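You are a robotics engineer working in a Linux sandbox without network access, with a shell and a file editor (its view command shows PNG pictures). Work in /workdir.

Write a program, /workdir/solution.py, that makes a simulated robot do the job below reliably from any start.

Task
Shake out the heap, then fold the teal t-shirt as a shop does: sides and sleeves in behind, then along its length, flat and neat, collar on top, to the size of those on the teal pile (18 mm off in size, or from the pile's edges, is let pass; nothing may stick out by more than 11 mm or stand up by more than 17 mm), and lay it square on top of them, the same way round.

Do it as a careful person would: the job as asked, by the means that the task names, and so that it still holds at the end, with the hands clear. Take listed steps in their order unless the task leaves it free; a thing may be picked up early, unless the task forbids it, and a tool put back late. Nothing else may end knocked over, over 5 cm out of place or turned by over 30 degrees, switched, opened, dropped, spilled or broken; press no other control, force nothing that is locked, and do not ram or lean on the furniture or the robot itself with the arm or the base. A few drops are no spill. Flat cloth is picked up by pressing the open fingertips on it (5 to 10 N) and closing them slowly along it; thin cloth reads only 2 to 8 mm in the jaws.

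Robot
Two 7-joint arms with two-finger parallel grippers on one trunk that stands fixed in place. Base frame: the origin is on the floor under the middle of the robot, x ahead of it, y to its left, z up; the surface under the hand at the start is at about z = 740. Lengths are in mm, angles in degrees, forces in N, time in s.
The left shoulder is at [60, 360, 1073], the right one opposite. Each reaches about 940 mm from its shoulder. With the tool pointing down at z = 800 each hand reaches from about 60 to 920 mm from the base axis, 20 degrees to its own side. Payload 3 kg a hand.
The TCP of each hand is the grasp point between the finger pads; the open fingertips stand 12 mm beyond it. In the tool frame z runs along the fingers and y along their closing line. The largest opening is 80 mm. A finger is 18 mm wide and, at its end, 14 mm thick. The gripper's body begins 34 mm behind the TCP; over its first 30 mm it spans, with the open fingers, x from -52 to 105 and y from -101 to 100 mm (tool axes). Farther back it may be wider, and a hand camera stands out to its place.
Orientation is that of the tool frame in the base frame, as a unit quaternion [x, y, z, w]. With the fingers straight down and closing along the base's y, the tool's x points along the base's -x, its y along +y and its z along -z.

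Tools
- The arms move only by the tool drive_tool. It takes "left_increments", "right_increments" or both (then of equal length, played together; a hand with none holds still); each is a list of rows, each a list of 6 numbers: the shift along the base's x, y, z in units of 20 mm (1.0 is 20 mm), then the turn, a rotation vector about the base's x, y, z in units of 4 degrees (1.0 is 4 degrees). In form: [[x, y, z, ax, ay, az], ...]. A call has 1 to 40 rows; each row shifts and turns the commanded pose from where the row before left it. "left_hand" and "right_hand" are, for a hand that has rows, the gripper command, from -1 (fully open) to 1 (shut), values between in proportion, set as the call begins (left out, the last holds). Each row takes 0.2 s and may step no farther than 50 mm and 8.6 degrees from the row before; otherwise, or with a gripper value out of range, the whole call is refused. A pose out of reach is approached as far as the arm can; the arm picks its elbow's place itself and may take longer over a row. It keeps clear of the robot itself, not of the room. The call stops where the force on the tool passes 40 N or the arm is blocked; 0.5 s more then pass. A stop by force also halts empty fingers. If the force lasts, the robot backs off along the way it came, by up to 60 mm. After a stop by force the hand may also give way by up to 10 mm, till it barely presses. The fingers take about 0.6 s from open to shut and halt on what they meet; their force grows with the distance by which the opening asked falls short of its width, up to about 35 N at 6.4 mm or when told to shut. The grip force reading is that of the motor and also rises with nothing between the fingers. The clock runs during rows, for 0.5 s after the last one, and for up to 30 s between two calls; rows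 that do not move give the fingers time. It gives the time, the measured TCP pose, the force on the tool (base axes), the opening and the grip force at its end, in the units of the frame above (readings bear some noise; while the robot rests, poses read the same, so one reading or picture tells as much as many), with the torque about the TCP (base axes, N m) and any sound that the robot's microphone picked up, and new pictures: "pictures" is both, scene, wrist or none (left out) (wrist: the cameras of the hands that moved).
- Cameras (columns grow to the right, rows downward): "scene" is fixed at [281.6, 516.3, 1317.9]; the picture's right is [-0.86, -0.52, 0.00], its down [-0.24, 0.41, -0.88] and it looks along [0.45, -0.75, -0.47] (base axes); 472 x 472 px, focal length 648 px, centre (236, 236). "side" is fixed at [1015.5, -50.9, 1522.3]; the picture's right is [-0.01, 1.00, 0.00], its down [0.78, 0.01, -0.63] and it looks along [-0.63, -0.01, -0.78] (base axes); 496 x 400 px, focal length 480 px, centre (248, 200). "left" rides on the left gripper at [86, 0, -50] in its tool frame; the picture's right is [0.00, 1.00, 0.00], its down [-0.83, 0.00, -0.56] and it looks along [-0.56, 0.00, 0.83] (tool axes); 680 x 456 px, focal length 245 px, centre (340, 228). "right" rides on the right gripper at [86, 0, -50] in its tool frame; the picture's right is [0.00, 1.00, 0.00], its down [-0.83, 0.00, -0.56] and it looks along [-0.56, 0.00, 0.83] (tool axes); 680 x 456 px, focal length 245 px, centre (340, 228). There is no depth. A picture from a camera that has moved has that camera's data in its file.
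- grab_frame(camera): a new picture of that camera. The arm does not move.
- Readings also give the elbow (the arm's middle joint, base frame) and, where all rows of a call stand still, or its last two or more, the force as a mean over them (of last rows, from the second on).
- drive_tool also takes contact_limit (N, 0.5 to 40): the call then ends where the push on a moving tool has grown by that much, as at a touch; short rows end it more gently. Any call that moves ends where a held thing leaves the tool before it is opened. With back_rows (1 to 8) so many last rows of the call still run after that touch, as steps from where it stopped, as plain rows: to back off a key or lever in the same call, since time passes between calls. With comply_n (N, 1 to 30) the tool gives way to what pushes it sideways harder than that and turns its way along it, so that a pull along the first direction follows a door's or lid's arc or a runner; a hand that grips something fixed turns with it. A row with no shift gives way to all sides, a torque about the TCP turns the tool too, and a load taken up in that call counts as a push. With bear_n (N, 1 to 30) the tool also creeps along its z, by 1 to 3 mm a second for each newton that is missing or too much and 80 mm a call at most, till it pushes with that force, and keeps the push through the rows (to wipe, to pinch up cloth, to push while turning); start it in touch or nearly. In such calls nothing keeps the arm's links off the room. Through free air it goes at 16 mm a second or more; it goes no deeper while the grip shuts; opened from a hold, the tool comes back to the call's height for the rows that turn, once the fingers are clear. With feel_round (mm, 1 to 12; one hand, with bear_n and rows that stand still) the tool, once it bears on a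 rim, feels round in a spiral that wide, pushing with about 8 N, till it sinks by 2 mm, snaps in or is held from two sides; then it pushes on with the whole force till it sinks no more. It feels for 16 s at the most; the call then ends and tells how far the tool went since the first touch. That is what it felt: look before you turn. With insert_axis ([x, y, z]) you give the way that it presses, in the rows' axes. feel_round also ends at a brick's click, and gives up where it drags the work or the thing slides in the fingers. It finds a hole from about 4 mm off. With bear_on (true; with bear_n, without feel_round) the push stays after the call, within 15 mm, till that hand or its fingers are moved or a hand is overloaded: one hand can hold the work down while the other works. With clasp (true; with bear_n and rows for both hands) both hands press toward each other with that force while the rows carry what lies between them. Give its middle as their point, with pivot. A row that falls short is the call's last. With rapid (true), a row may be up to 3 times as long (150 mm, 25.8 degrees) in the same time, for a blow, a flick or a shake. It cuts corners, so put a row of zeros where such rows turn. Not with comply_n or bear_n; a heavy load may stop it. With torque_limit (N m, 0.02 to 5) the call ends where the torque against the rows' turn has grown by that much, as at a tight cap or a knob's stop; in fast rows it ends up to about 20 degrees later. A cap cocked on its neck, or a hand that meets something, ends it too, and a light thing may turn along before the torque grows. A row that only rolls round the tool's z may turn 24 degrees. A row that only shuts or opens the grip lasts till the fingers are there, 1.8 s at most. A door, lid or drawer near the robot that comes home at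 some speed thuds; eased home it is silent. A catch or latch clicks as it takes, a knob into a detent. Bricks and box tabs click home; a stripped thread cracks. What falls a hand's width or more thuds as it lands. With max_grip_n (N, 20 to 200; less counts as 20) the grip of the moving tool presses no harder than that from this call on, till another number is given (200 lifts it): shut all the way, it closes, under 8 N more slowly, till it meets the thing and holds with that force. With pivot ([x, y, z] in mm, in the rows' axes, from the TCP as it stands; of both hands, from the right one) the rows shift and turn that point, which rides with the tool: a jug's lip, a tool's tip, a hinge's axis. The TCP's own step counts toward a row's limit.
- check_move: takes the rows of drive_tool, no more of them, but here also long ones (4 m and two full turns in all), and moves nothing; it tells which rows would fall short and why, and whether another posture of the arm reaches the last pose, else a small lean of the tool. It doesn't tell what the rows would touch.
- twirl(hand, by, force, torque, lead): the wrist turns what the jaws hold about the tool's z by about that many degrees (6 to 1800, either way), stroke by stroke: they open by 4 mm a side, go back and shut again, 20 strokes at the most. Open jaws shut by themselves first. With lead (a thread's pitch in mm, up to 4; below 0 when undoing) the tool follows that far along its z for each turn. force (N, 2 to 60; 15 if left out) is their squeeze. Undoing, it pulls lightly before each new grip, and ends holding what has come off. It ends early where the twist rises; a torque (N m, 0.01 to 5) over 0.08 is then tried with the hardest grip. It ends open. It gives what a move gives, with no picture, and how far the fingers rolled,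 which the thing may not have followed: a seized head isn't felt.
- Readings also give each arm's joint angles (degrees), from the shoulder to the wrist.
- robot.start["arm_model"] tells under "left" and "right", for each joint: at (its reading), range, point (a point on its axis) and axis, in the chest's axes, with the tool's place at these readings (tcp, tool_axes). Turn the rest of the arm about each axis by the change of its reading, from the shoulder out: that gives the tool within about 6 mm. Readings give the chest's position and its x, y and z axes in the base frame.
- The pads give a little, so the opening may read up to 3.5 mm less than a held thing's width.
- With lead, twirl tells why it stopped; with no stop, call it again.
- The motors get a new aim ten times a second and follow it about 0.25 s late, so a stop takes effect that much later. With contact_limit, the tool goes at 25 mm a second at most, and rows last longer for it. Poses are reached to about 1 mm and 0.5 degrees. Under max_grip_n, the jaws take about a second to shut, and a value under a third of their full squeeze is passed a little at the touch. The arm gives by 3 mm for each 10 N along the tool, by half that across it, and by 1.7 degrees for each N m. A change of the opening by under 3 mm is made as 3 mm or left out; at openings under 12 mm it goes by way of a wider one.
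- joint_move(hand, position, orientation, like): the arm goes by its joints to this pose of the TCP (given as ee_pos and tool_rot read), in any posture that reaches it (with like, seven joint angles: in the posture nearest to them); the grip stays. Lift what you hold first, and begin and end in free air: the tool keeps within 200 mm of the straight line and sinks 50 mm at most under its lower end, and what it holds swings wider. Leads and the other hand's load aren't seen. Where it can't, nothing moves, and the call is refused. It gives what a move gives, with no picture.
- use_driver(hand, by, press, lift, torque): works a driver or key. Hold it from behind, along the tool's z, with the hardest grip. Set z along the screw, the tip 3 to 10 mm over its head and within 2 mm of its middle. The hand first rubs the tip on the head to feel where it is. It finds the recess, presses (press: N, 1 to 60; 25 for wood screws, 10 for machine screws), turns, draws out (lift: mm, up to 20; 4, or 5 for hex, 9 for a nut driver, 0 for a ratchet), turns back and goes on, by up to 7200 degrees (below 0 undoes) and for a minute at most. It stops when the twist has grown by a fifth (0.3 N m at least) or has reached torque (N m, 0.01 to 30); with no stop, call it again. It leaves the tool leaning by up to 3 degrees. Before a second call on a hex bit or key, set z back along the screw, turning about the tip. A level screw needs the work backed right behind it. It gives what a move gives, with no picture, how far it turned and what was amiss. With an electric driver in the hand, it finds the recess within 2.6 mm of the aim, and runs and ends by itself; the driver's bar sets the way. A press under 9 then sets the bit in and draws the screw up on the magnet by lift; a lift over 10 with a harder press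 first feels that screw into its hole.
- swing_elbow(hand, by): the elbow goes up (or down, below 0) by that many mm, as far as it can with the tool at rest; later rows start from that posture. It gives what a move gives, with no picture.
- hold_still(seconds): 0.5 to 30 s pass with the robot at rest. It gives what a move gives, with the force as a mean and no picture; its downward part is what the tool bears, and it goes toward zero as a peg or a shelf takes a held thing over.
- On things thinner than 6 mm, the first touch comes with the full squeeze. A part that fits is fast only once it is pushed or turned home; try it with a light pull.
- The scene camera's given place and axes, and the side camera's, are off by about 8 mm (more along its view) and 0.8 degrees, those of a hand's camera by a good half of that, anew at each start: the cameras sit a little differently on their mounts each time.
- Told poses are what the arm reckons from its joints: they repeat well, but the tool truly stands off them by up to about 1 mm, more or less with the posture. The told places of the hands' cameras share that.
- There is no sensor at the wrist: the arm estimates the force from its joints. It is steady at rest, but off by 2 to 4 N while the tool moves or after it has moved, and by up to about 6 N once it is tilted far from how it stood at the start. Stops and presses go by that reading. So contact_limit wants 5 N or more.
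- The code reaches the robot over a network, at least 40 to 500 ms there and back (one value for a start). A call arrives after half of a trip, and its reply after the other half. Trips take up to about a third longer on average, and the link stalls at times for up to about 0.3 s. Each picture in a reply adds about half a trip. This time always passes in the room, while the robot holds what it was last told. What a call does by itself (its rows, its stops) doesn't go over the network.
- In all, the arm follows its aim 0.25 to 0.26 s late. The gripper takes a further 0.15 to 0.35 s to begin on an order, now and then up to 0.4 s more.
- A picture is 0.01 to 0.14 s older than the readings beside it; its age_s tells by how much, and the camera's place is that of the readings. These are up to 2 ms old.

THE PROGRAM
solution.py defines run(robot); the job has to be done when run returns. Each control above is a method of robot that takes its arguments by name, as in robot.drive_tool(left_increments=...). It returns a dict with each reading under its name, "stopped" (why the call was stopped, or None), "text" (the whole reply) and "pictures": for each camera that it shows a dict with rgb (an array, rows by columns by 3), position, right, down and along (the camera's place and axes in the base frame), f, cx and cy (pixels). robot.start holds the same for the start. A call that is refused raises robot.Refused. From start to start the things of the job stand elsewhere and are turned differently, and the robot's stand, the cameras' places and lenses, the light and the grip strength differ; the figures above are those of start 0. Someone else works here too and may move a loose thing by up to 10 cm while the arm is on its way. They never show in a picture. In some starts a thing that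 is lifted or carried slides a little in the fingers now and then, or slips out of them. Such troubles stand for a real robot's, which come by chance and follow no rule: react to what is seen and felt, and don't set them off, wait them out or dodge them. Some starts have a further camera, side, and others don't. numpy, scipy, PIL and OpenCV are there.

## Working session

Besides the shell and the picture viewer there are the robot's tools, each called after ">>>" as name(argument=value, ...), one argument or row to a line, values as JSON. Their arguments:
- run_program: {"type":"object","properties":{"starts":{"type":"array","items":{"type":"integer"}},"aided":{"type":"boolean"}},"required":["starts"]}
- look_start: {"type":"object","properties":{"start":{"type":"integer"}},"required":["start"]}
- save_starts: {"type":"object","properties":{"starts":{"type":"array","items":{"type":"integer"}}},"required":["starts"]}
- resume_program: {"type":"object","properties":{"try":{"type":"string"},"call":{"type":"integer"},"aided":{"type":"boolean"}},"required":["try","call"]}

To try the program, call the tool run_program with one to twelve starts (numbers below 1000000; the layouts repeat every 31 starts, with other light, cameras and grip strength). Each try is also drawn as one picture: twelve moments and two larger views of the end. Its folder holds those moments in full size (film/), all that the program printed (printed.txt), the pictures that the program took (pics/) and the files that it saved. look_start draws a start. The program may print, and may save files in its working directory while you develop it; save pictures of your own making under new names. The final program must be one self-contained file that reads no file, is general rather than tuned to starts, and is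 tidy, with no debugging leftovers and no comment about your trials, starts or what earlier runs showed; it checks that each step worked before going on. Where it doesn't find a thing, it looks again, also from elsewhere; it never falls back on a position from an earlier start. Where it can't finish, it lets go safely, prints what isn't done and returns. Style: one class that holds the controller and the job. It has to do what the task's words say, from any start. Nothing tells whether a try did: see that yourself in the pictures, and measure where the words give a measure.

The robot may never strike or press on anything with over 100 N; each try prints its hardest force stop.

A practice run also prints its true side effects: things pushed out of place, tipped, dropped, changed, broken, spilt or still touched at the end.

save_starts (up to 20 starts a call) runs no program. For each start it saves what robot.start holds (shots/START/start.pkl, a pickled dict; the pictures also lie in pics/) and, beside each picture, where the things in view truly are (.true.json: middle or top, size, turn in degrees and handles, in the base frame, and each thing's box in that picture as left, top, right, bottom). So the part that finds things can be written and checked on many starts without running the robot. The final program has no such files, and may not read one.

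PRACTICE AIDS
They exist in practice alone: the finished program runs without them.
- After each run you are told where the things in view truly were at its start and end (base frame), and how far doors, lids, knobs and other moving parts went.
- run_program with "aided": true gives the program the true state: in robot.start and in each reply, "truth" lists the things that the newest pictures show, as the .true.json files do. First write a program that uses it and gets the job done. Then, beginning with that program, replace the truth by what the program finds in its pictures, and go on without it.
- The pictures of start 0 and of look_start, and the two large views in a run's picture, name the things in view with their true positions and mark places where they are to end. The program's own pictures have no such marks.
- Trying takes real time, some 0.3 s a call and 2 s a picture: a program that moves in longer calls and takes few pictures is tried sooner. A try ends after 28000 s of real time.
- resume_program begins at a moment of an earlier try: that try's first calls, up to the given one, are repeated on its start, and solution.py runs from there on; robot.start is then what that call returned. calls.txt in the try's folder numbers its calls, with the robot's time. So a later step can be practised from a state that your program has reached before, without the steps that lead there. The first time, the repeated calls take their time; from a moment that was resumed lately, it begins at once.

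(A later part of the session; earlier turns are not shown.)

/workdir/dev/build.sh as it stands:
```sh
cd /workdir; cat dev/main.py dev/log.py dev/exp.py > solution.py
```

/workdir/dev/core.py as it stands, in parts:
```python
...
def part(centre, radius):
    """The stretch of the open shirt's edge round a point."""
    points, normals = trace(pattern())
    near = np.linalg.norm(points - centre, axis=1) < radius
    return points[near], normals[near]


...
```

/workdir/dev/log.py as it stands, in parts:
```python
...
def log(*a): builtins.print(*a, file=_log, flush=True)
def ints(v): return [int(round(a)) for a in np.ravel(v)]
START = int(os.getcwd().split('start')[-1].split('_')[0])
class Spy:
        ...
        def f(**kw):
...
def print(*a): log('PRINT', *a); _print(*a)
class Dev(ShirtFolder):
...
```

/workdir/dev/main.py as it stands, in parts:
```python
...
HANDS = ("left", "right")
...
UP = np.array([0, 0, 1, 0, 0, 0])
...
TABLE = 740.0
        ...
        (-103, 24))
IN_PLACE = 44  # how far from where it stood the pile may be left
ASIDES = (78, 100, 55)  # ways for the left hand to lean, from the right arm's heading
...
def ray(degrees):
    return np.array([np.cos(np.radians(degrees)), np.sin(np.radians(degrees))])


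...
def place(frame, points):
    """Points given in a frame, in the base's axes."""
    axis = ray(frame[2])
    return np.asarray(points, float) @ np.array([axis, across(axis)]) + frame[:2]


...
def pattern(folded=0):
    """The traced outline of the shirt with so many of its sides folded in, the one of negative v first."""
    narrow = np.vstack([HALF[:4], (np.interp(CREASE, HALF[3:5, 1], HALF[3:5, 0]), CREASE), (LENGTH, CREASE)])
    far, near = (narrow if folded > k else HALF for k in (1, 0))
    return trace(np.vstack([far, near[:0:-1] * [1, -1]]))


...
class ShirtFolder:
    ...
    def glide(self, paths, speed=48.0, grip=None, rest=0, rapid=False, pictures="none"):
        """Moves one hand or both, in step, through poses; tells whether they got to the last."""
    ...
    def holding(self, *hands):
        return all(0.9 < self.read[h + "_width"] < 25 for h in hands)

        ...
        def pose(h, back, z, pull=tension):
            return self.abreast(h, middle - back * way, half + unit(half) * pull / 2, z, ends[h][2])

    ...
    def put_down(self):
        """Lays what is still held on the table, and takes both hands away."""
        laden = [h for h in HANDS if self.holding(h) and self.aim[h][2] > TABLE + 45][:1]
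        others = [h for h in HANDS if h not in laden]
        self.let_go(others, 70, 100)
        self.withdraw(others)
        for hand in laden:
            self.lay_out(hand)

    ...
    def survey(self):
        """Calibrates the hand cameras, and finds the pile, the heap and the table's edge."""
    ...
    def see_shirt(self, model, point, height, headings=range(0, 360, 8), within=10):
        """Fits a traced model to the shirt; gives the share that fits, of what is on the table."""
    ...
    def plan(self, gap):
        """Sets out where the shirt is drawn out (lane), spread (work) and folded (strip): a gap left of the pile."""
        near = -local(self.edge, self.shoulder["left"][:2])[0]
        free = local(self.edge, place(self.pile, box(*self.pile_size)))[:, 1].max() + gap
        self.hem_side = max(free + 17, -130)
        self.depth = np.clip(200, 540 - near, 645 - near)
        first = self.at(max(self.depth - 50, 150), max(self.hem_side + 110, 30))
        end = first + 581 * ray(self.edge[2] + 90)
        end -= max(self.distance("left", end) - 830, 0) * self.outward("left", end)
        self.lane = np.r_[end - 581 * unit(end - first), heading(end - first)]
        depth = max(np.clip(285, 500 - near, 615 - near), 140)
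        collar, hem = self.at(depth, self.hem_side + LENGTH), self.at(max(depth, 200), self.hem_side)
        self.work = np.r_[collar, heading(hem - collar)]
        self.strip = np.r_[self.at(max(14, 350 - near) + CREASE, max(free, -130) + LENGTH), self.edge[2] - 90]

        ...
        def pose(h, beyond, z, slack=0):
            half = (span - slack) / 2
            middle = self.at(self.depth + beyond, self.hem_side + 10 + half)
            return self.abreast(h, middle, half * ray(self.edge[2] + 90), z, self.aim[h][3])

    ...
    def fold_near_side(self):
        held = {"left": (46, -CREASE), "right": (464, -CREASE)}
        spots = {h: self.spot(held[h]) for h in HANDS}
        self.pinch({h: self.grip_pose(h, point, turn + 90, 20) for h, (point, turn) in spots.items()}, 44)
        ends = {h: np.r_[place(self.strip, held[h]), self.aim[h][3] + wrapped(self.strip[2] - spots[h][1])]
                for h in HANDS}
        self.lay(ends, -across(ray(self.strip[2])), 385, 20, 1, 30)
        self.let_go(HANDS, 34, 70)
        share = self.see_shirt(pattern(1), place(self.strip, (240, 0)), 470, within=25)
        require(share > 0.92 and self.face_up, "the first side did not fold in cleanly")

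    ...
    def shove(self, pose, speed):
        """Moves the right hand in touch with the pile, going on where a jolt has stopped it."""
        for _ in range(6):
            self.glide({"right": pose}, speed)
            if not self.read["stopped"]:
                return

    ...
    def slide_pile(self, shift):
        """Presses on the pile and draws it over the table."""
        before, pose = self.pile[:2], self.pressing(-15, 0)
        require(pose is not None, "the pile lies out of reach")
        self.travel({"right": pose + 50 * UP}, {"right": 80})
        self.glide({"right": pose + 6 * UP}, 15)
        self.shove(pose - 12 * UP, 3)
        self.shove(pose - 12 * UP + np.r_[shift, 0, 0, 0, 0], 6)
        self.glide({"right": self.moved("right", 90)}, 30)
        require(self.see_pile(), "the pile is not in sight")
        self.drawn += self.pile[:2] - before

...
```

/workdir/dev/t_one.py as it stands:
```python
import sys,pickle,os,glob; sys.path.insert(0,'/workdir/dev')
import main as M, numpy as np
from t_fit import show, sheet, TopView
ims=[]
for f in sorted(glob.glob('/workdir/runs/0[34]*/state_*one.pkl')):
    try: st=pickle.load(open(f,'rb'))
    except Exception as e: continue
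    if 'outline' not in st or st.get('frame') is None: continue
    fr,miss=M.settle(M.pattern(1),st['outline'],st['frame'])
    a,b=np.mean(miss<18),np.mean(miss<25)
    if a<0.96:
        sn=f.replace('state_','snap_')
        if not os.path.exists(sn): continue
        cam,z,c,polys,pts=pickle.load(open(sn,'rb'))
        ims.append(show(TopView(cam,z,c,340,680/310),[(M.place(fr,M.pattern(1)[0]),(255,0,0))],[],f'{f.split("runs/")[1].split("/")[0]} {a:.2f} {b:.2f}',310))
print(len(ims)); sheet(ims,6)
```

```bash
cd /workdir; sed -n '/^#78 /,/^#93 /p' runs/048_start131/log.txt | cut -c1-200; ls runs/048_start131/pics | tail -22; python3 - <<'E'
from PIL import Image
import glob
fs=[f for f in sorted(glob.glob('/workdir/runs/048_start131/pics/*.png'))]
print([f.split('/')[-1] for f in fs])
E
```

```text
#78 look/look r6 t=175.0 (2.1/28) r:[587, 39, 981] F[-2, -1, 2] w79.9
      C [887, 435, 796] [611, 145, 756] [723, 27, 754] [930, 392, 775] [400, 162]
      T [899, 414, 791] [799, 252, 775] [726, 124, 741] [794, 105, 752] n [654, 109, 745] 0.32 815.0 
#79 pinch/pinch r6 t=178.0 (3.0/30) r:[724, 45, 778] F[0, 1, 2] w43.9
#80 pinch/pinch r2 t=179.2 (1.2/10) r:[725, 46, 757] F[-2, 0, 7] w43.9
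#81 pinch/pinch r1 t=181.0 (1.8/16) r:[725, 46, 757] F[0, 4, 7] w4.0
#82 lay_diagonal/shake_out r9 t=183.6 (2.6/26) l:[877, 266, 1179] F[-3, -1, 0] w5.0 r:[559, -55, 1177] F[2, 4, 1] w4.0
#83 shake/lay_diagonal r4 t=186.0 (2.4/23) l:[877, 265, 1181] F[-3, -1, -1] w5.0 r:[559, -55, 1180] F[3, 3, 2] w4.0
#84 lay_diagonal/shake_out r21 t=191.1 (5.1/44) l:[760, 363, 762] F[-1, 1, 0] w5.0 r:[452, 51, 761] F[0, 2, 3] w4.0
#85 let_go/lay_diagonal r1 t=193.0 (1.9/21) l:[760, 362, 763] F[-1, 1, -1] w69.6
#86 let_go/lay_diagonal r2 t=194.2 (1.2/10) l:[760, 362, 852] F[0, 2, -2] w69.6
#87 look/look r6 t=196.3 (2.1/25) l:[673, 137, 1172] F[0, -1, 0] w79.5
      C [383, 79, 300] [384, -41, 335] [524, -3, 415] [512, 78, 528] [120, 145]
      T [383, 2, 239] [431, -14, 359] [461, 82, 742] [492, 74, 417] n [492, 76, 704] 0.1 771.0 
PRINT Setback: the shirt is not where it was laid.
#88 let_go/put_down r1 t=198.0 (1.7/24) l:[673, 138, 1172] F[0, -1, 0] w69.6 r:[452, 51, 761] F[0, 1, 2] w70.3
#89 let_go/put_down r3 t=199.3 (1.3/9) l:[674, 138, 1272] F[0, -1, -1] w69.6 r:[452, 51, 861] F[0, 1, 2] w70.3
#90 withdraw/put_down r3 t=200.9 (1.6/2) l:[738, 162, 1312] F[-1, 0, 0] w69.6
#91 swing/withdraw joint_move 
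#92 swing/withdraw joint_move 
#93 look/look r4 t=207.6 (1.7/2) l:[499, 400, 1020] F[0, 2, -1] w79.5 r:[445, -223, 1122] F[-3, 0, 2] w79.9
113_left.json
113_left.png
120_left.json
120_left.png
120_right.json
120_right.png
135_left.json
135_left.png
135_right.json
135_right.png
136_left.json
136_left.png
136_right.json
136_right.png
137_left.json
137_left.png
137_right.json
137_right.png
139_left.json
139_left.png
139_right.json
139_right.png
['000_left.png', '000_right.png', '000_scene.png', '000_side.png', '001_left.png', '001_right.png', '002_left.png', '002_right.png', '003_left.png', '003_right.png', '005_left.png', '005_right.png', '006_left.png', '006_right.png', '019_left.png', '019_right.png', '020_left.png', '020_right.png', '030_right.png', '043_left.png', '057_left.png', '057_right.png', '069_left.png', '069_right.png', '075_left.png', '075_right.png', '091_left.png', '091_right.png', '092_left.png', '092_right.png', '102_right.png', '113_left.png', '120_left.png', '120_right.png', '135_left.png', '135_right.png', '136_left.png', '136_right.png', '137_left.png', '137_right.png', '139_left.png', '139_right.png']
```

View /workdir/runs/048_start131/film.png

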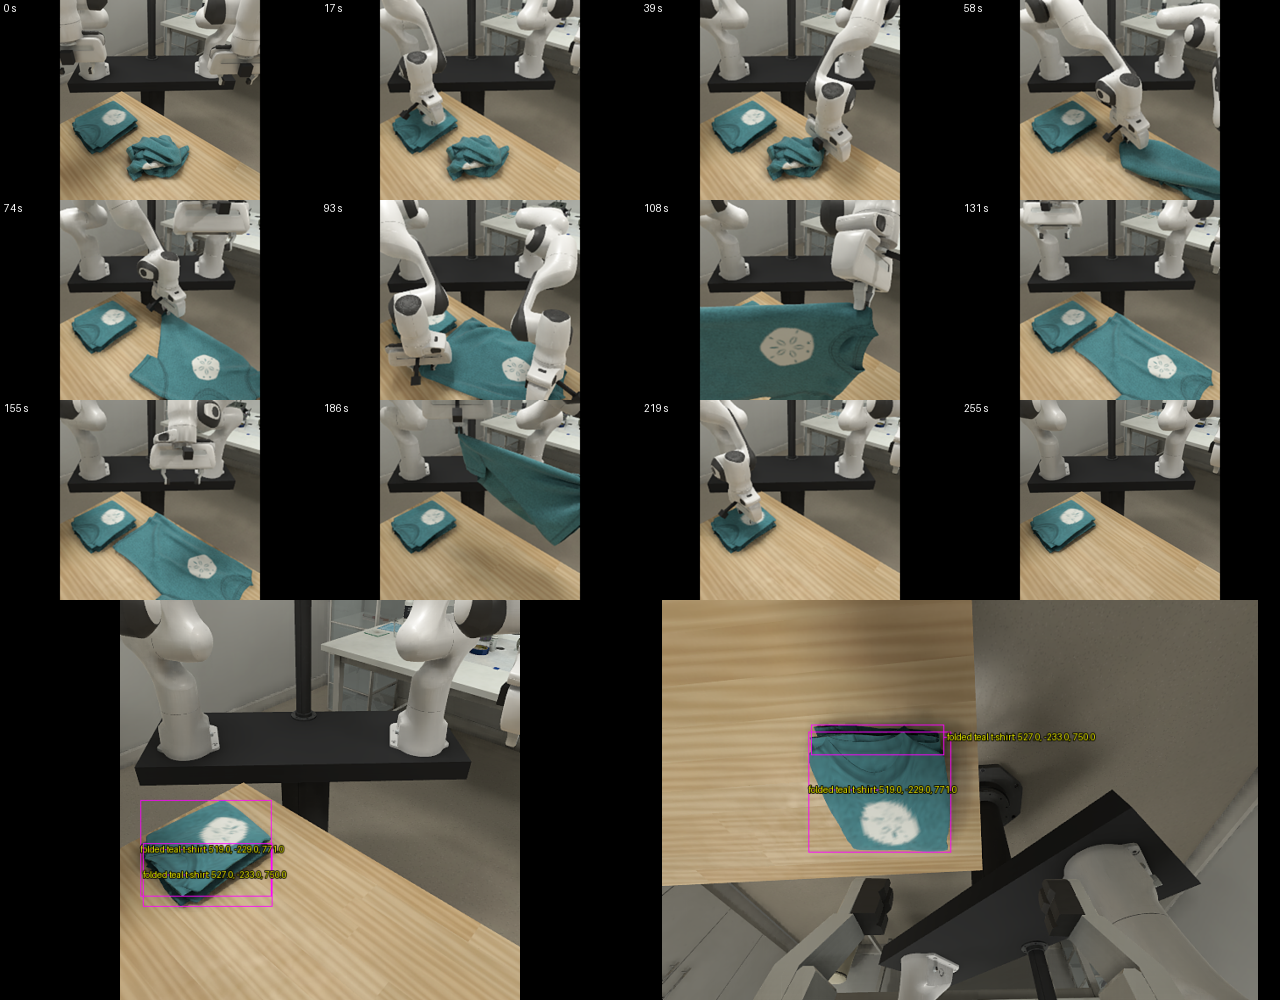

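```bash
cd /workdir; python3 - <<'E'
p='dev/main.py'; s=open(p).read()
def rep(a,b):
    global s
    assert s.count(a)==1,(s.count(a),a); s=s.replace(a,b)
rep('''        """Moves the right hand in touch with the pile, going on where a jolt has stopped it."""
        for _ in range(6):
            self.glide({"right": pose}, speed)
''','''        """Takes the right hand down to a pose's height and on to it, again where a jolt has stopped it."""
        for _ in range(8):
            self.glide({"right": [np.r_[self.aim["right"][:2], pose[2:]], pose]}, (3, speed))
''')
rep('''        self.shove(pose - 12 * UP, 3)
        self.shove(pose - 12 * UP + np.r_[shift, 0, 0, 0, 0], 6)
''','''        self.shove(pose + np.r_[shift, -PRESS, 0, 0, 0], 6)
''')
rep('''IN_PLACE = 44''','''PRESS = 9
IN_PLACE = 44''')
rep('''self.depth = np.clip(200, 540 - near, 645 - near)''','''self.depth = max(np.clip(200, 540 - near, 645 - near), 165)''')
rep('''        laden = [h for h in HANDS if self.holding(h) and self.aim[h][2] > TABLE + 45][:1]
''','''        laden = [h for h in HANDS if self.holding(h) and (self.aim[h][2] > TABLE + 45 or self.outline is None)][:1]
''')
rep('''        share = self.see_shirt(pattern(1), place(self.strip, (240, 0)), 470, within=25)
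''','''        body = [part[pattern(1)[0][:, 1] < 195] for part in pattern(1)]
        share = self.see_shirt(body, place(self.strip, (240, 0)), 470, within=18)
''')
open(p,'w').write(s)
E
cat > dev/exp.py <<'E'
def run(robot):
    global PRESS
    a = Dev(Spy(robot)); a.survey()
    stops = [0]; g = a.drive
    def d(*x, **k):
        r = g(*x, **k); stops[0] += bool(r['stopped']); return r
    a.drive = d
    order = list(np.roll([6, 8, 10, 12], START // 31))
    for PRESS in order:
        ways = [-40 * ray(a.table_end[2]), 40 * ray(a.table_end[2])] if START % 31 in (7, 29) else [-60 * ray(a.edge[2]), 60 * ray(a.edge[2])]
        for w in ways:
            b = a.drawn.copy(); stops[0] = 0
            a.slide_pile(w)
            t = [x for x in a.robot.truth if x['name'].startswith('folded')]
            log('SLIDE press', PRESS, 'asked', ints(w), 'got', ints(a.drawn - b), 'stops', stops[0], 'top-bottom', ints(np.subtract(t[0]['centre'][:2], t[1]['centre'][:2])), t[0]['yaw'], t[1]['yaw'])
E
cp dev/exp.py dev/exp_049.py; sh dev/build.sh; sed -i 's/fr,miss=M.settle(M.pattern(1),/fr,miss=M.settle([q[M.pattern(1)[0][:,1]<195] for q in M.pattern(1)],/; s/if a<0.96/if a<0.985/' dev/t_one.py; python3 dev/t_one.py
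```

```text
8
```

View /tmp/m.png

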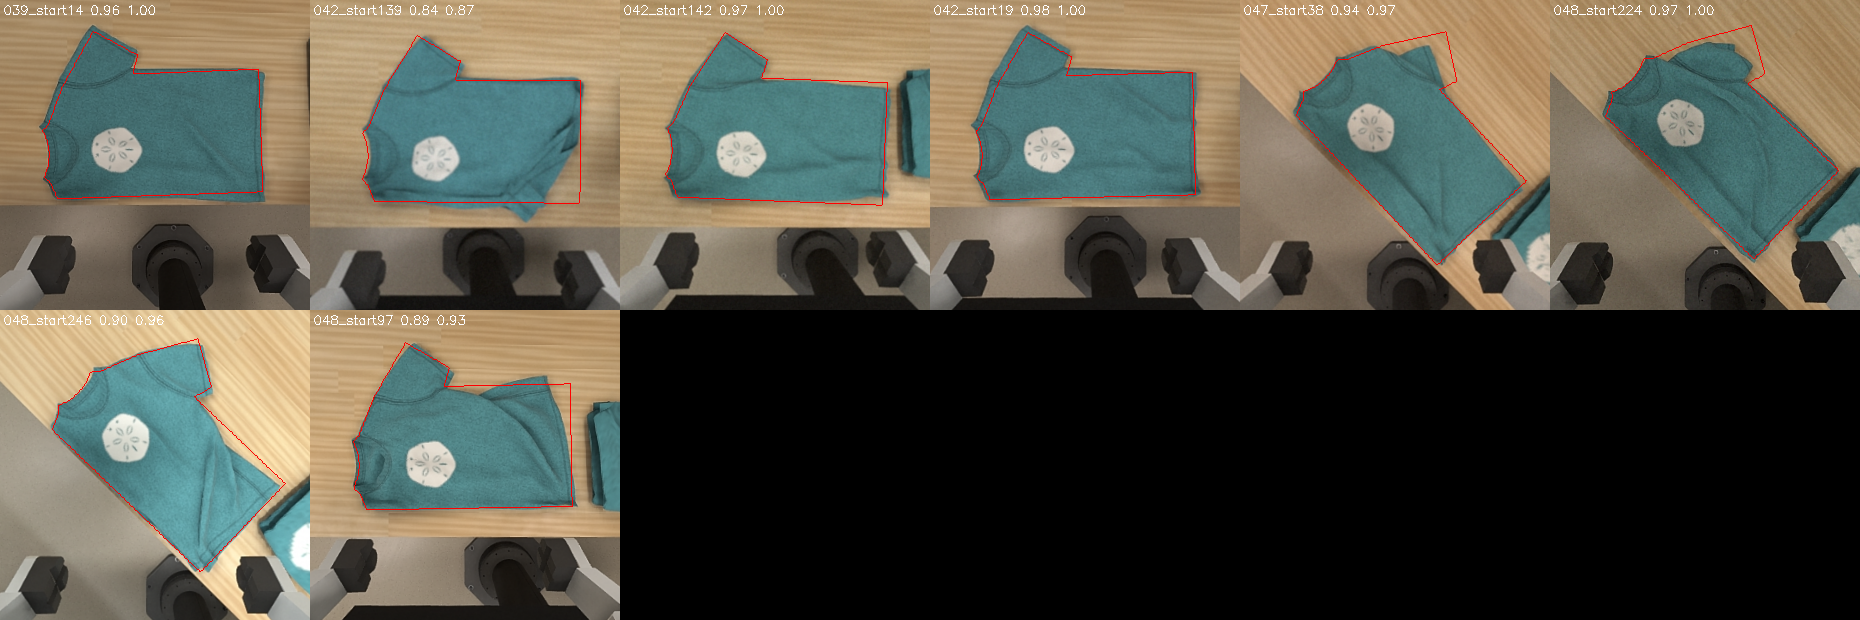

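>>> run_program(
  starts=[7,38,69,29,60,91,13,45,68,107],
  aided=true,
)

```text
start 7: the program ran to its end; ended at 131 s after 79 calls; force stops 36, the hardest at 55 N; side effects: none; picture: runs/049_start7/film.png
truly, at the start (base frame, mm): teal t-shirt middle [707.0, -8.0, 770.0], its own corners (two of the hem, then the upper outer ends) [[645.0, 42.0, 742.0], [685.0, -30.0, 745.0], [661.0, -82.0, 741.0], [693.0, 96.0, 741.0]], the middle of its top edge [787.0, -71.0, 749.0], 18% lying open; folded teal t-shirt middle [526.0, -219.0, 771.0], turned -138.0 degrees; folded teal t-shirt middle [533.0, -225.0, 750.0], turned -140.0 degrees
truly, at the end (base frame, mm): teal t-shirt middle [707.0, -8.0, 770.0], its own corners (two of the hem, then the upper outer ends) [[645.0, 42.0, 742.0], [685.0, -30.0, 745.0], [661.0, -82.0, 741.0], [693.0, 96.0, 741.0]], the middle of its top edge [787.0, -71.0, 749.0], 18% lying open; folded teal t-shirt middle [514.0, -243.0, 771.0], turned -138.0 degrees; folded teal t-shirt middle [520.0, -249.0, 750.0], turned -141.0 degrees

start 38: the program ran to its end; ended at 132 s after 83 calls; force stops 40, the hardest at 40 N; side effects: none; picture: runs/049_start38/film.png
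truly, at the start (base frame, mm): teal t-shirt middle [707.0, -8.0, 770.0], its own corners (two of the hem, then the upper outer ends) [[645.0, 42.0, 742.0], [685.0, -30.0, 745.0], [661.0, -82.0, 741.0], [693.0, 96.0, 741.0]], the middle of its top edge [787.0, -71.0, 749.0], 18% lying open; folded teal t-shirt middle [526.0, -219.0, 771.0], turned -138.0 degrees; folded teal t-shirt middle [533.0, -225.0, 750.0], turned -140.0 degrees
truly, at the end (base frame, mm): teal t-shirt middle [707.0, -8.0, 770.0], its own corners (two of the hem, then the upper outer ends) [[645.0, 42.0, 742.0], [685.0, -30.0, 745.0], [661.0, -82.0, 741.0], [693.0, 96.0, 741.0]], the middle of its top edge [787.0, -71.0, 749.0], 18% lying open; folded teal t-shirt middle [525.0, -231.0, 771.0], turned -137.0 degrees; folded teal t-shirt middle [532.0, -236.0, 750.0], turned -140.0 degrees

start 69: the program ran to its end; ended at 168 s after 88 calls; force stops 48, the hardest at 49 N; side effects: none; picture: runs/049_start69/film.png
truly, at the start (base frame, mm): teal t-shirt middle [707.0, -8.0, 770.0], its own corners (two of the hem, then the upper outer ends) [[645.0, 42.0, 742.0], [685.0, -30.0, 745.0], [661.0, -82.0, 741.0], [693.0, 96.0, 741.0]], the middle of its top edge [787.0, -71.0, 749.0], 18% lying open; folded teal t-shirt middle [526.0, -219.0, 771.0], turned -138.0 degrees; folded teal t-shirt middle [533.0, -225.0, 750.0], turned -140.0 degrees
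truly, at the end (base frame, mm): teal t-shirt middle [707.0, -8.0, 770.0], its own corners (two of the hem, then the upper outer ends) [[645.0, 42.0, 742.0], [685.0, -30.0, 745.0], [661.0, -82.0, 741.0], [693.0, 96.0, 741.0]], the middle of its top edge [787.0, -71.0, 749.0], 18% lying open; folded teal t-shirt middle [530.0, -229.0, 771.0], turned -138.0 degrees; folded teal t-shirt middle [537.0, -235.0, 750.0], turned -140.0 degrees

start 29: the program ran to its end; ended at 144 s after 76 calls; force stops 34, the hardest at 41 N; side effects: none; picture: runs/049_start29/film.png
truly, at the start (base frame, mm): teal t-shirt middle [687.0, 64.0, 770.0], its own corners (two of the hem, then the upper outer ends) [[649.0, 135.0, 742.0], [658.0, 52.0, 745.0], [616.0, 14.0, 741.0], [714.0, 165.0, 741.0]], the middle of its top edge [736.0, -25.0, 749.0], 18% lying open; folded teal t-shirt middle [557.0, -167.0, 771.0], turned -140.0 degrees; folded teal t-shirt middle [562.0, -175.0, 750.0], turned -143.0 degrees
truly, at the end (base frame, mm): teal t-shirt middle [687.0, 64.0, 770.0], its own corners (two of the hem, then the upper outer ends) [[649.0, 135.0, 742.0], [658.0, 52.0, 745.0], [616.0, 14.0, 741.0], [714.0, 165.0, 741.0]], the middle of its top edge [736.0, -25.0, 749.0], 18% lying open; folded teal t-shirt middle [541.0, -192.0, 771.0], turned -140.0 degrees; folded teal t-shirt middle [546.0, -200.0, 750.0], turned -143.0 degrees

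start 60: the program ran to its end; ended at 119 s after 70 calls; force stops 28, the hardest at 50 N; side effects: none; picture: runs/049_start60/film.png
truly, at the start (base frame, mm): teal t-shirt middle [687.0, 64.0, 770.0], its own corners (two of the hem, then the upper outer ends) [[649.0, 135.0, 742.0], [658.0, 52.0, 745.0], [616.0, 14.0, 741.0], [714.0, 165.0, 741.0]], the middle of its top edge [736.0, -25.0, 749.0], 18% lying open; folded teal t-shirt middle [557.0, -167.0, 771.0], turned -140.0 degrees; folded teal t-shirt middle [562.0, -175.0, 750.0], turned -143.0 degrees
truly, at the end (base frame, mm): teal t-shirt middle [687.0, 64.0, 770.0], its own corners (two of the hem, then the upper outer ends) [[649.0, 135.0, 742.0], [658.0, 52.0, 745.0], [616.0, 14.0, 741.0], [714.0, 165.0, 741.0]], the middle of its top edge [736.0, -25.0, 749.0], 18% lying open; folded teal t-shirt middle [565.0, -170.0, 771.0], turned -140.0 degrees; folded teal t-shirt middle [570.0, -178.0, 750.0], turned -143.0 degrees

start 91: the program ran to its end; ended at 151 s after 77 calls; force stops 35, the hardest at 54 N; side effects: none; picture: runs/049_start91/film.png
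truly, at the start (base frame, mm): teal t-shirt middle [687.0, 64.0, 770.0], its own corners (two of the hem, then the upper outer ends) [[649.0, 135.0, 742.0], [658.0, 52.0, 745.0], [616.0, 14.0, 741.0], [714.0, 165.0, 741.0]], the middle of its top edge [736.0, -25.0, 749.0], 18% lying open; folded teal t-shirt middle [557.0, -167.0, 771.0], turned -140.0 degrees; folded teal t-shirt middle [562.0, -175.0, 750.0], turned -143.0 degrees
truly, at the end (base frame, mm): teal t-shirt middle [687.0, 64.0, 770.0], its own corners (two of the hem, then the upper outer ends) [[649.0, 135.0, 742.0], [658.0, 52.0, 745.0], [616.0, 14.0, 741.0], [714.0, 165.0, 741.0]], the middle of its top edge [736.0, -25.0, 749.0], 18% lying open; folded teal t-shirt middle [555.0, -178.0, 771.0], turned -140.0 degrees; folded teal t-shirt middle [559.0, -186.0, 750.0], turned -143.0 degrees

start 13: the program ran to its end; ended at 140 s after 70 calls; force stops 26, the hardest at 40 N; side effects: none; picture: runs/049_start13/film.png
truly, at the start (base frame, mm): teal t-shirt middle [684.0, -28.0, 770.0], its own corners (two of the hem, then the upper outer ends) [[621.0, 22.0, 742.0], [662.0, -50.0, 745.0], [638.0, -102.0, 741.0], [669.0, 75.0, 741.0]], the middle of its top edge [764.0, -91.0, 749.0], 18% lying open; folded teal t-shirt middle [773.0, -313.0, 771.0], turned -98.0 degrees
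truly, at the end (base frame, mm): teal t-shirt middle [684.0, -28.0, 770.0], its own corners (two of the hem, then the upper outer ends) [[621.0, 22.0, 742.0], [662.0, -50.0, 745.0], [638.0, -102.0, 741.0], [669.0, 75.0, 741.0]], the middle of its top edge [764.0, -91.0, 749.0], 18% lying open; folded teal t-shirt middle [756.0, -314.0, 771.0], turned -96.0 degrees; folded teal t-shirt middle [754.0, -317.0, 750.0], turned -99.0 degrees

start 45: the program ran to its end; ended at 118 s after 72 calls; force stops 30, the hardest at 47 N; side effects: class pile was pushed out of place; picture: runs/049_start45/film.png
truly, at the start (base frame, mm): teal t-shirt middle [678.0, -37.0, 770.0], its own corners (two of the hem, then the upper outer ends) [[605.0, -5.0, 742.0], [663.0, -64.0, 745.0], [653.0, -120.0, 741.0], [638.0, 60.0, 741.0]], the middle of its top edge [772.0, -77.0, 749.0], 18% lying open; folded teal t-shirt middle [720.0, -341.0, 771.0], turned -89.0 degrees; folded teal t-shirt middle [728.0, -337.0, 750.0], turned -92.0 degrees
truly, at the end (base frame, mm): teal t-shirt middle [678.0, -37.0, 770.0], its own corners (two of the hem, then the upper outer ends) [[605.0, -5.0, 742.0], [663.0, -64.0, 745.0], [653.0, -120.0, 741.0], [638.0, 60.0, 741.0]], the middle of its top edge [772.0, -77.0, 749.0], 18% lying open; folded teal t-shirt middle [645.0, -341.0, 771.0], turned -89.0 degrees; folded teal t-shirt middle [653.0, -337.0, 750.0], turned -92.0 degrees

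start 68: the program ran to its end; ended at 150 s after 76 calls; force stops 35, the hardest at 63 N; side effects: class pile was pushed out of place; picture: runs/049_start68/film.png
truly, at the start (base frame, mm): teal t-shirt middle [644.0, -69.0, 770.0], its own corners (two of the hem, then the upper outer ends) [[572.0, -34.0, 742.0], [628.0, -95.0, 745.0], [617.0, -151.0, 741.0], [606.0, 29.0, 741.0]], the middle of its top edge [737.0, -111.0, 749.0], 18% lying open; folded teal t-shirt middle [587.0, -383.0, 771.0], turned -98.0 degrees; folded teal t-shirt middle [596.0, -388.0, 750.0], turned -101.0 degrees
truly, at the end (base frame, mm): teal t-shirt middle [644.0, -69.0, 770.0], its own corners (two of the hem, then the upper outer ends) [[572.0, -34.0, 742.0], [628.0, -95.0, 745.0], [617.0, -151.0, 741.0], [606.0, 29.0, 741.0]], the middle of its top edge [737.0, -111.0, 749.0], 18% lying open; folded teal t-shirt middle [503.0, -384.0, 771.0], turned -98.0 degrees; folded teal t-shirt middle [516.0, -388.0, 750.0], turned -101.0 degrees

start 107: the program ran to its end; ended at 144 s after 73 calls; force stops 32, the hardest at 46 N; side effects: class pile was pushed out of place; picture: runs/049_start107/film.png
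truly, at the start (base frame, mm): teal t-shirt middle [678.0, -37.0, 770.0], its own corners (two of the hem, then the upper outer ends) [[605.0, -5.0, 742.0], [663.0, -64.0, 745.0], [653.0, -120.0, 741.0], [638.0, 60.0, 741.0]], the middle of its top edge [772.0, -77.0, 749.0], 18% lying open; folded teal t-shirt middle [719.0, -341.0, 771.0], turned -90.0 degrees; folded teal t-shirt middle [728.0, -338.0, 750.0], turned -92.0 degrees
truly, at the end (base frame, mm): teal t-shirt middle [678.0, -37.0, 770.0], its own corners (two of the hem, then the upper outer ends) [[605.0, -5.0, 742.0], [663.0, -64.0, 745.0], [653.0, -120.0, 741.0], [638.0, 60.0, 741.0]], the middle of its top edge [772.0, -77.0, 749.0], 18% lying open; folded teal t-shirt middle [668.0, -343.0, 771.0], turned -90.0 degrees; folded teal t-shirt middle [671.0, -339.0, 750.0], turned -92.0 degrees
```

```bash
cd /workdir; for s in 7 38 69 29 60 91 13 45 68 107; do echo == $s; grep SLIDE runs/049_start$s/log.txt; done; grep -v '^      [CT]' runs/049_start7/log.txt | sed 's/the force on the tool.*//' | cut -c1-120 | sed -n 7,75p
```

```text
== 7
SLIDE press 6 asked [-28, -28] got [-2, -1] stops 2 top-bottom [-7, 6] -138.0 -140.0
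SLIDE press 6 asked [28, 28] got [3, 2] stops 5 top-bottom [-7, 6] -138.0 -140.0
SLIDE press 8 asked [-28, -28] got [-2, -4] stops 3 top-bottom [-7, 5] -137.0 -140.0
SLIDE press 8 asked [28, 28] got [9, 7] stops 8 top-bottom [-6, 6] -138.0 -141.0
SLIDE press 10 asked [-28, -28] got [-23, -25] stops 1 top-bottom [-6, 6] -138.0 -141.0
SLIDE press 10 asked [28, 28] got [22, 19] stops 6 top-bottom [-6, 6] -138.0 -141.0
SLIDE press 12 asked [-28, -28] got [-22, -23] stops 3 top-bottom [-7, 6] -138.0 -141.0
SLIDE press 12 asked [28, 28] got [3, 2] stops 8 top-bottom [-6, 6] -138.0 -141.0
== 38
SLIDE press 12 asked [-29, -28] got [-5, -5] stops 5 top-bottom [-7, 5] -138.0 -140.0
SLIDE press 12 asked [29, 28] got [7, 5] stops 8 top-bottom [-7, 6] -138.0 -140.0
SLIDE press 6 asked [-29, -28] got [-2, -2] stops 3 top-bottom [-7, 4] -137.0 -140.0
SLIDE press 6 asked [29, 28] got [3, 2] stops 6 top-bottom [-7, 5] -137.0 -140.0
SLIDE press 8 asked [-29, -28] got [-2, -2] stops 3 top-bottom [-8, 5] -137.0 -140.0
SLIDE press 8 asked [29, 28] got [9, 7] stops 7 top-bottom [-7, 5] -138.0 -140.0
SLIDE press 10 asked [-29, -28] got [-16, -17] stops 0 top-bottom [-7, 5] -137.0 -140.0
SLIDE press 10 asked [29, 28] got [2, 2] stops 8 top-bottom [-7, 5] -137.0 -140.0
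== 69
SLIDE press 10 asked [-28, -28] got [-5, -5] stops 5 top-bottom [-7, 6] -138.0 -140.0
SLIDE press 10 asked [28, 28] got [7, 4] stops 8 top-bottom [-7, 6] -138.0 -140.0
SLIDE press 12 asked [-28, -28] got [-6, -9] stops 6 top-bottom [-7, 5] -137.0 -140.0
SLIDE press 12 asked [28, 28] got [2, 1] stops 8 top-bottom [-7, 5] -137.0 -140.0
SLIDE press 6 asked [-28, -28] got [-2, -3] stops 3 top-bottom [-7, 5] -137.0 -140.0
SLIDE press 6 asked [28, 28] got [7, 6] stops 8 top-bottom [-7, 6] -138.0 -140.0
SLIDE press 8 asked [-28, -28] got [-6, -7] stops 2 top-bottom [-8, 5] -137.0 -140.0
SLIDE press 8 asked [28, 28] got [6, 4] stops 8 top-bottom [-7, 6] -138.0 -140.0
== 29
SLIDE press 6 asked [-28, -28] got [-3, 0] stops 2 top-bottom [-5, 7] -140.0 -143.0
SLIDE press 6 asked [28, 28] got [4, 3] stops 7 top-bottom [-5, 7] -140.0 -143.0
SLIDE press 8 asked [-28, -28] got [-3, -4] stops 1 top-bottom [-6, 7] -140.0 -143.0
SLIDE press 8 asked [28, 28] got [7, 4] stops 8 top-bottom [-4, 8] -140.0 -143.0
SLIDE press 10 asked [-28, -28] got [-23, -24] stops 1 top-bottom [-5, 7] -140.0 -143.0
SLIDE press 10 asked [28, 28] got [20, 17] stops 6 top-bottom [-4, 8] -141.0 -143.0
SLIDE press 12 asked [-28, -28] got [-20, -20] stops 1 top-bottom [-5, 7] -140.0 -143.0
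SLIDE press 12 asked [28, 28] got [1, 0] stops 8 top-bottom [-5, 8] -140.0 -143.0
== 60
SLIDE press 12 asked [-28, -28] got [-9, -9] stops 3 top-bottom [-5, 7] -140.0 -143.0
SLIDE press 12 asked [28, 28] got [7, 4] stops 8 top-bottom [-5, 7] -140.0 -143.0
SLIDE press 6 asked [-28, -28] got [-3, -3] stops 1 top-bottom [-5, 7] -140.0 -143.0
SLIDE press 6 asked [28, 28] got [5, 3] stops 4 top-bottom [-5, 8] -140.0 -143.0
SLIDE press 8 asked [-28, -28] got [-2, -3] stops 0 top-bottom [-5, 7] -140.0 -143.0
SLIDE press 8 asked [28, 28] got [13, 13] stops 3 top-bottom [-4, 7] -140.0 -143.0
SLIDE press 10 asked [-28, -28] got [-10, -11] stops 1 top-bottom [-5, 7] -140.0 -143.0
SLIDE press 10 asked [28, 28] got [5, 3] stops 8 top-bottom [-5, 8] -140.0 -143.0
== 91
SLIDE press 10 asked [-28, -28] got [-3, -1] stops 3 top-bottom [-5, 7] -140.0 -143.0
SLIDE press 10 asked [28, 28] got [7, 5] stops 8 top-bottom [-5, 8] -141.0 -143.0
SLIDE press 12 asked [-28, -28] got [-4, -6] stops 3 top-bottom [-5, 7] -140.0 -143.0
SLIDE press 12 asked [28, 28] got [2, 1] stops 8 top-bottom [-5, 8] -140.0 -143.0
SLIDE press 6 asked [-28, -28] got [-2, -3] stops 0 top-bottom [-5, 7] -140.0 -143.0
SLIDE press 6 asked [28, 28] got [5, 4] stops 4 top-bottom [-4, 8] -141.0 -143.0
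SLIDE press 8 asked [-28, -28] got [-15, -15] stops 1 top-bottom [-5, 8] -140.0 -143.0
SLIDE press 8 asked [28, 28] got [7, 5] stops 8 top-bottom [-4, 8] -140.0 -143.0
== 13
SLIDE press 6 asked [-60, 0] got [-9, 1] stops 0 top-bottom [-10, 4] -97.0 -100.0
SLIDE press 6 asked [60, 0] got [12, 0] stops 5 top-bottom [-9, 4] -97.0 -100.0
SLIDE press 8 asked [-60, 0] got [-18, 0] stops 0 top-bottom [-11, 4] -97.0 -100.0
SLIDE press 8 asked [60, 0] got [21, 0] stops 6 top-bottom [-10, 3] -97.0 -100.0
SLIDE press 10 asked [-60, 0] got [-46, 0] stops 0 top-bottom [-10, 3] -97.0 -99.0
SLIDE press 10 asked [60, 0] got [39, -1] stops 7 top-bottom [2, 3] -97.0 -99.0
SLIDE press 12 asked [-60, 0] got [-51, 0] stops 0 top-bottom [1, 2] -96.0 -99.0
SLIDE press 12 asked [60, 0] got [34, -1] stops 8 top-bottom [2, 3] -96.0 -99.0
== 45
SLIDE press 12 asked [-60, 0] got [-48, 1] stops 0 top-bottom [-10, -4] -89.0 -92.0
SLIDE press 12 asked [60, 0] got [10, 0] stops 8 top-bottom [-9, -4] -89.0 -92.0
SLIDE press 6 asked [-60, 0] got [-21, -1] stops 0 top-bottom [-10, -3] -90.0 -93.0
SLIDE press 6 asked [60, 0] got [15, 0] stops 6 top-bottom [-8, -3] -89.0 -92.0
SLIDE press 8 asked [-60, 0] got [-18, 0] stops 0 top-bottom [-9, -4] -89.0 -92.0
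SLIDE press 8 asked [60, 0] got [11, 0] stops 8 top-bottom [-8, -4] -89.0 -92.0
SLIDE press 10 asked [-60, 0] got [-51, -1] stops 0 top-bottom [-8, -4] -89.0 -92.0
SLIDE press 10 asked [60, 0] got [27, 0] stops 8 top-bottom [-8, -4] -89.0 -92.0
== 68
SLIDE press 10 asked [-60, 0] got [-40, -1] stops 0 top-bottom [-13, 4] -98.0 -101.0
SLIDE press 10 asked [60, 0] got [19, 0] stops 8 top-bottom [-11, 4] -98.0 -101.0
SLIDE press 12 asked [-60, 0] got [-44, 0] stops 3 top-bottom [-12, 5] -98.0 -101.0
SLIDE press 12 asked [60, 0] got [5, 1] stops 8 top-bottom [-12, 5] -98.0 -101.0
SLIDE press 6 asked [-60, 0] got [-13, 0] stops 0 top-bottom [-14, 5] -98.0 -100.0
SLIDE press 6 asked [60, 0] got [7, -1] stops 8 top-bottom [-13, 4] -98.0 -101.0
SLIDE press 8 asked [-60, 0] got [-24, 0] stops 0 top-bottom [-14, 4] -98.0 -100.0
SLIDE press 8 asked [60, 0] got [7, -1] stops 8 top-bottom [-13, 4] -98.0 -101.0
== 107
SLIDE press 8 asked [-60, 0] got [-15, -1] stops 0 top-bottom [-10, -4] -89.0 -92.0
SLIDE press 8 asked [60, 0] got [21, 0] stops 8 top-bottom [-9, -4] -89.0 -92.0
SLIDE press 10 asked [-60, 0] got [-51, -1] stops 0 top-bottom [-8, -4] -89.0 -92.0
SLIDE press 10 asked [60, 0] got [27, 0] stops 8 top-bottom [-4, -3] -90.0 -92.0
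SLIDE press 12 asked [-60, 0] got [-50, -1] stops 0 top-bottom [-3, -4] -90.0 -92.0
SLIDE press 12 asked [60, 0] got [24, 0] stops 8 top-bottom [-3, -4] -90.0 -93.0
SLIDE press 6 asked [-60, 0] got [-14, 0] stops 0 top-bottom [-4, -4] -90.0 -93.0
SLIDE press 6 asked [60, 0] got [7, 0] stops 8 top-bottom [-3, -4] -90.0 -92.0
#6 d/slide_pile r4 t=12.1 (1.9/1) r:[516, -208, 843] F[0, 0, 0] w80.0
#7 d/slide_pile r3 t=13.3 (1.2/1) r:[517, -208, 800] F[-1, -1, 0] w80.0
#8 d/shove r11 t=15.5 (2.2/2) r:[510, -214, 791] F[0, 1, 2] w80.0
     ! stopped in row 8 (right hand): 
#9 d/shove r8 t=17.9 (2.4/3) r:[494, -230, 791] F[0, 0, 2] w80.0
     ! stopped in row 8 (right hand): 
#10 d/shove r4 t=19.4 (1.5/2) r:[488, -235, 789] F[0, 1, 6] w80.0
#11 d/slide_pile r3 t=20.6 (1.2/1) r:[488, -236, 876] F[0, 0, -1] w80.0
#12 d/look r4 t=22.2 (1.6/2) l:[500, 400, 1020] F[0, 0, -1] w80.0 r:[450, -219, 1122] F[0, 0, -1] w80.0
PILE True (array([ 523.7, -220.5,  -49.2]), [222, 198]) drawn [0, 0] [([524, -221], -138.0), ([531, -227], -140.0)]
SLIDE press 6 asked [-28, -28] got [-2, -1] stops 2 top-bottom [-7, 6] -138.0 -140.0
#13 d/slide_pile r4 t=23.9 (1.7/1) r:[514, -209, 843] F[-1, 1, -1] w80.0
#14 d/slide_pile r3 t=25.2 (1.3/1) r:[515, -209, 799] F[-1, 0, 1] w80.0
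#15 d/shove r11 t=27.2 (2.0/2) r:[518, -204, 791] F[0, 0, 1] w80.0
     ! stopped in row 7 (right hand): 
#16 d/shove r8 t=28.6 (1.4/2) r:[519, -204, 790] F[-1, 0, 2] w80.0
     ! stopped in row 4 (right hand): 
#17 d/shove r8 t=30.1 (1.5/2) r:[522, -200, 791] F[0, 0, 3] w80.0
     ! stopped in row 5 (right hand): 
#18 d/shove r7 t=31.6 (1.5/2) r:[526, -198, 790] F[0, 0, 2] w80.0
     ! stopped in row 5 (right hand): 
#19 d/shove r6 t=33.4 (1.8/2) r:[536, -188, 790] F[0, 0, 4] w80.0
     ! stopped in row 6 (right hand): 
#20 d/shove r3 t=34.7 (1.3/2) r:[542, -182, 789] F[0, -3, 10] w80.0
#21 d/slide_pile r3 t=36.0 (1.3/1) r:[542, -181, 876] F[0, 0, -1] w80.0
#22 d/look r4 t=37.5 (1.5/2) l:[500, 401, 1020] F[2, 0, -1] w80.0 r:[449, -221, 1122] F[0, 0, 0] w80.0
PILE True (array([ 526.4, -218.1,  -49.4]), [222, 198]) drawn [-2, -1] [([528, -219], -138.0), ([535, -225], -140.0)]
SLIDE press 6 asked [28, 28] got [3, 2] stops 5 top-bottom [-7, 6] -138.0 -140.0
#23 d/slide_pile r4 t=39.3 (1.8/1) r:[517, -207, 842] F[0, 0, 0] w80.0
#24 d/slide_pile r3 t=40.6 (1.3/1) r:[516, -207, 799] F[-1, 1, 0] w80.0
#25 d/shove r12 t=42.3 (1.7/1) r:[517, -207, 791] F[0, -1, 3] w80.0
     ! stopped in row 6 (right hand): 
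#26 d/shove r9 t=44.5 (2.2/3) r:[503, -220, 790] F[0, 1, 3] w80.0
     ! stopped in row 8 (right hand): 
#27 d/shove r6 t=46.6 (2.1/3) r:[489, -233, 790] F[1, 1, 2] w79.8
     ! stopped in row 6 (right hand): 
#28 d/shove r3 t=47.9 (1.3/1) r:[488, -233, 788] F[-2, 4, 13] w80.0
#29 d/slide_pile r3 t=49.2 (1.3/1) r:[488, -235, 873] F[0, 0, -1] w80.0
#30 d/look r4 t=50.6 (1.4/2) l:[500, 400, 1020] F[0, -1, -2] w80.0 r:[451, -218, 1121] F[0, 0, 0] w80.0
PILE True (array([ 523.9, -221.8,  -49.1]), [222, 198]) drawn [0, 1] [([525, -223], -137.0), ([532, -228], -140.0)]
SLIDE press 8 asked [-28, -28] got [-2, -4] stops 3 top-bottom [-7, 5] -137.0 -140.0
#31 d/slide_pile r4 t=52.4 (1.8/1) r:[514, -211, 841] F[0, -1, 0] w80.0
#32 d/slide_pile r3 t=53.6 (1.2/1) r:[514, -211, 797] F[0, 0, 2] w80.0
#33 d/shove r12 t=55.6 (2.0/2) r:[514, -210, 790] F[-1, -2, 3] w79.6
     ! stopped in row 7 (right hand): 
#34 d/shove r9 t=57.0 (1.4/2) r:[517, -208, 790] F[-2, 1, 4] w80.0
     ! stopped in row 4 (right hand): 
#35 d/shove r9 t=58.4 (1.4/2) r:[516, -208, 789] F[-2, 0, 5] w80.0
     ! stopped in row 4 (right hand): 
#36 d/shove r9 t=60.1 (1.7/2) r:[522, -202, 789] F[-1, 1, 4] w80.0
     ! stopped in row 5 (right hand): 
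#37 d/shove r7 t=61.8 (1.7/2) r:[530, -195, 790] F[-2, 1, 3] w80.0
     ! stopped in row 6 (right hand): 
#38 d/shove r5 t=63.3 (1.5/2) r:[533, -193, 790] F[0, 0, 5] w80.0
     ! stopped in row 5 (right hand): 
#39 d/shove r5 t=64.7 (1.4/2) r:[535, -192, 789] F[-2, -2, 4] w80.0
     ! stopped in row 4 (right hand): 
#40 d/shove r5 t=66.5 (1.8/2) r:[541, -186, 789] F[-1, 0, 4] w79.6
     ! stopped in row 5 (right hand): 
#41 d/slide_pile r3 t=67.9 (1.4/2) r:[541, -186, 878] F[0, 1, 0] w80.0
#42 d/look r4 t=69.5 (1.6/2) l:[500, 400, 1020] F[1, 0, -2] w80.0 r:[449, -222, 1120] F[0, -1, -1] w80.0
PILE True (array([ 532.6, -215.2,  -49.5]), [222, 198]) drawn [-2, -3] [([534, -216], -138.0), ([540, -222], -141.0)]
SLIDE press 8 asked [28, 28] got [9, 7] stops 8 top-bottom [-6, 6] -138.0 -141.0
#43 d/slide_pile r4 t=71.2 (1.7/1) r:[523, -204, 841] F[0, -2, 0] w80.0
#44 d/slide_pile r3 t=72.5 (1.3/1) r:[523, -203, 797] F[0, -1, 1] w80.0
#45 d/shove r13 t=74.5 (2.0/2) r:[523, -203, 790] F[0, 0, 6] w80.0
     ! stopped in row 7 (right hand): 
#46 d/shove r10 t=77.1 (2.6/3) r:[496, -231, 788] F[0, 2, 9] w80.0
#47 d/slide_pile r3 t=78.5 (1.4/1) r:[494, -232, 871] F[-1, 0, 0] w80.0
```

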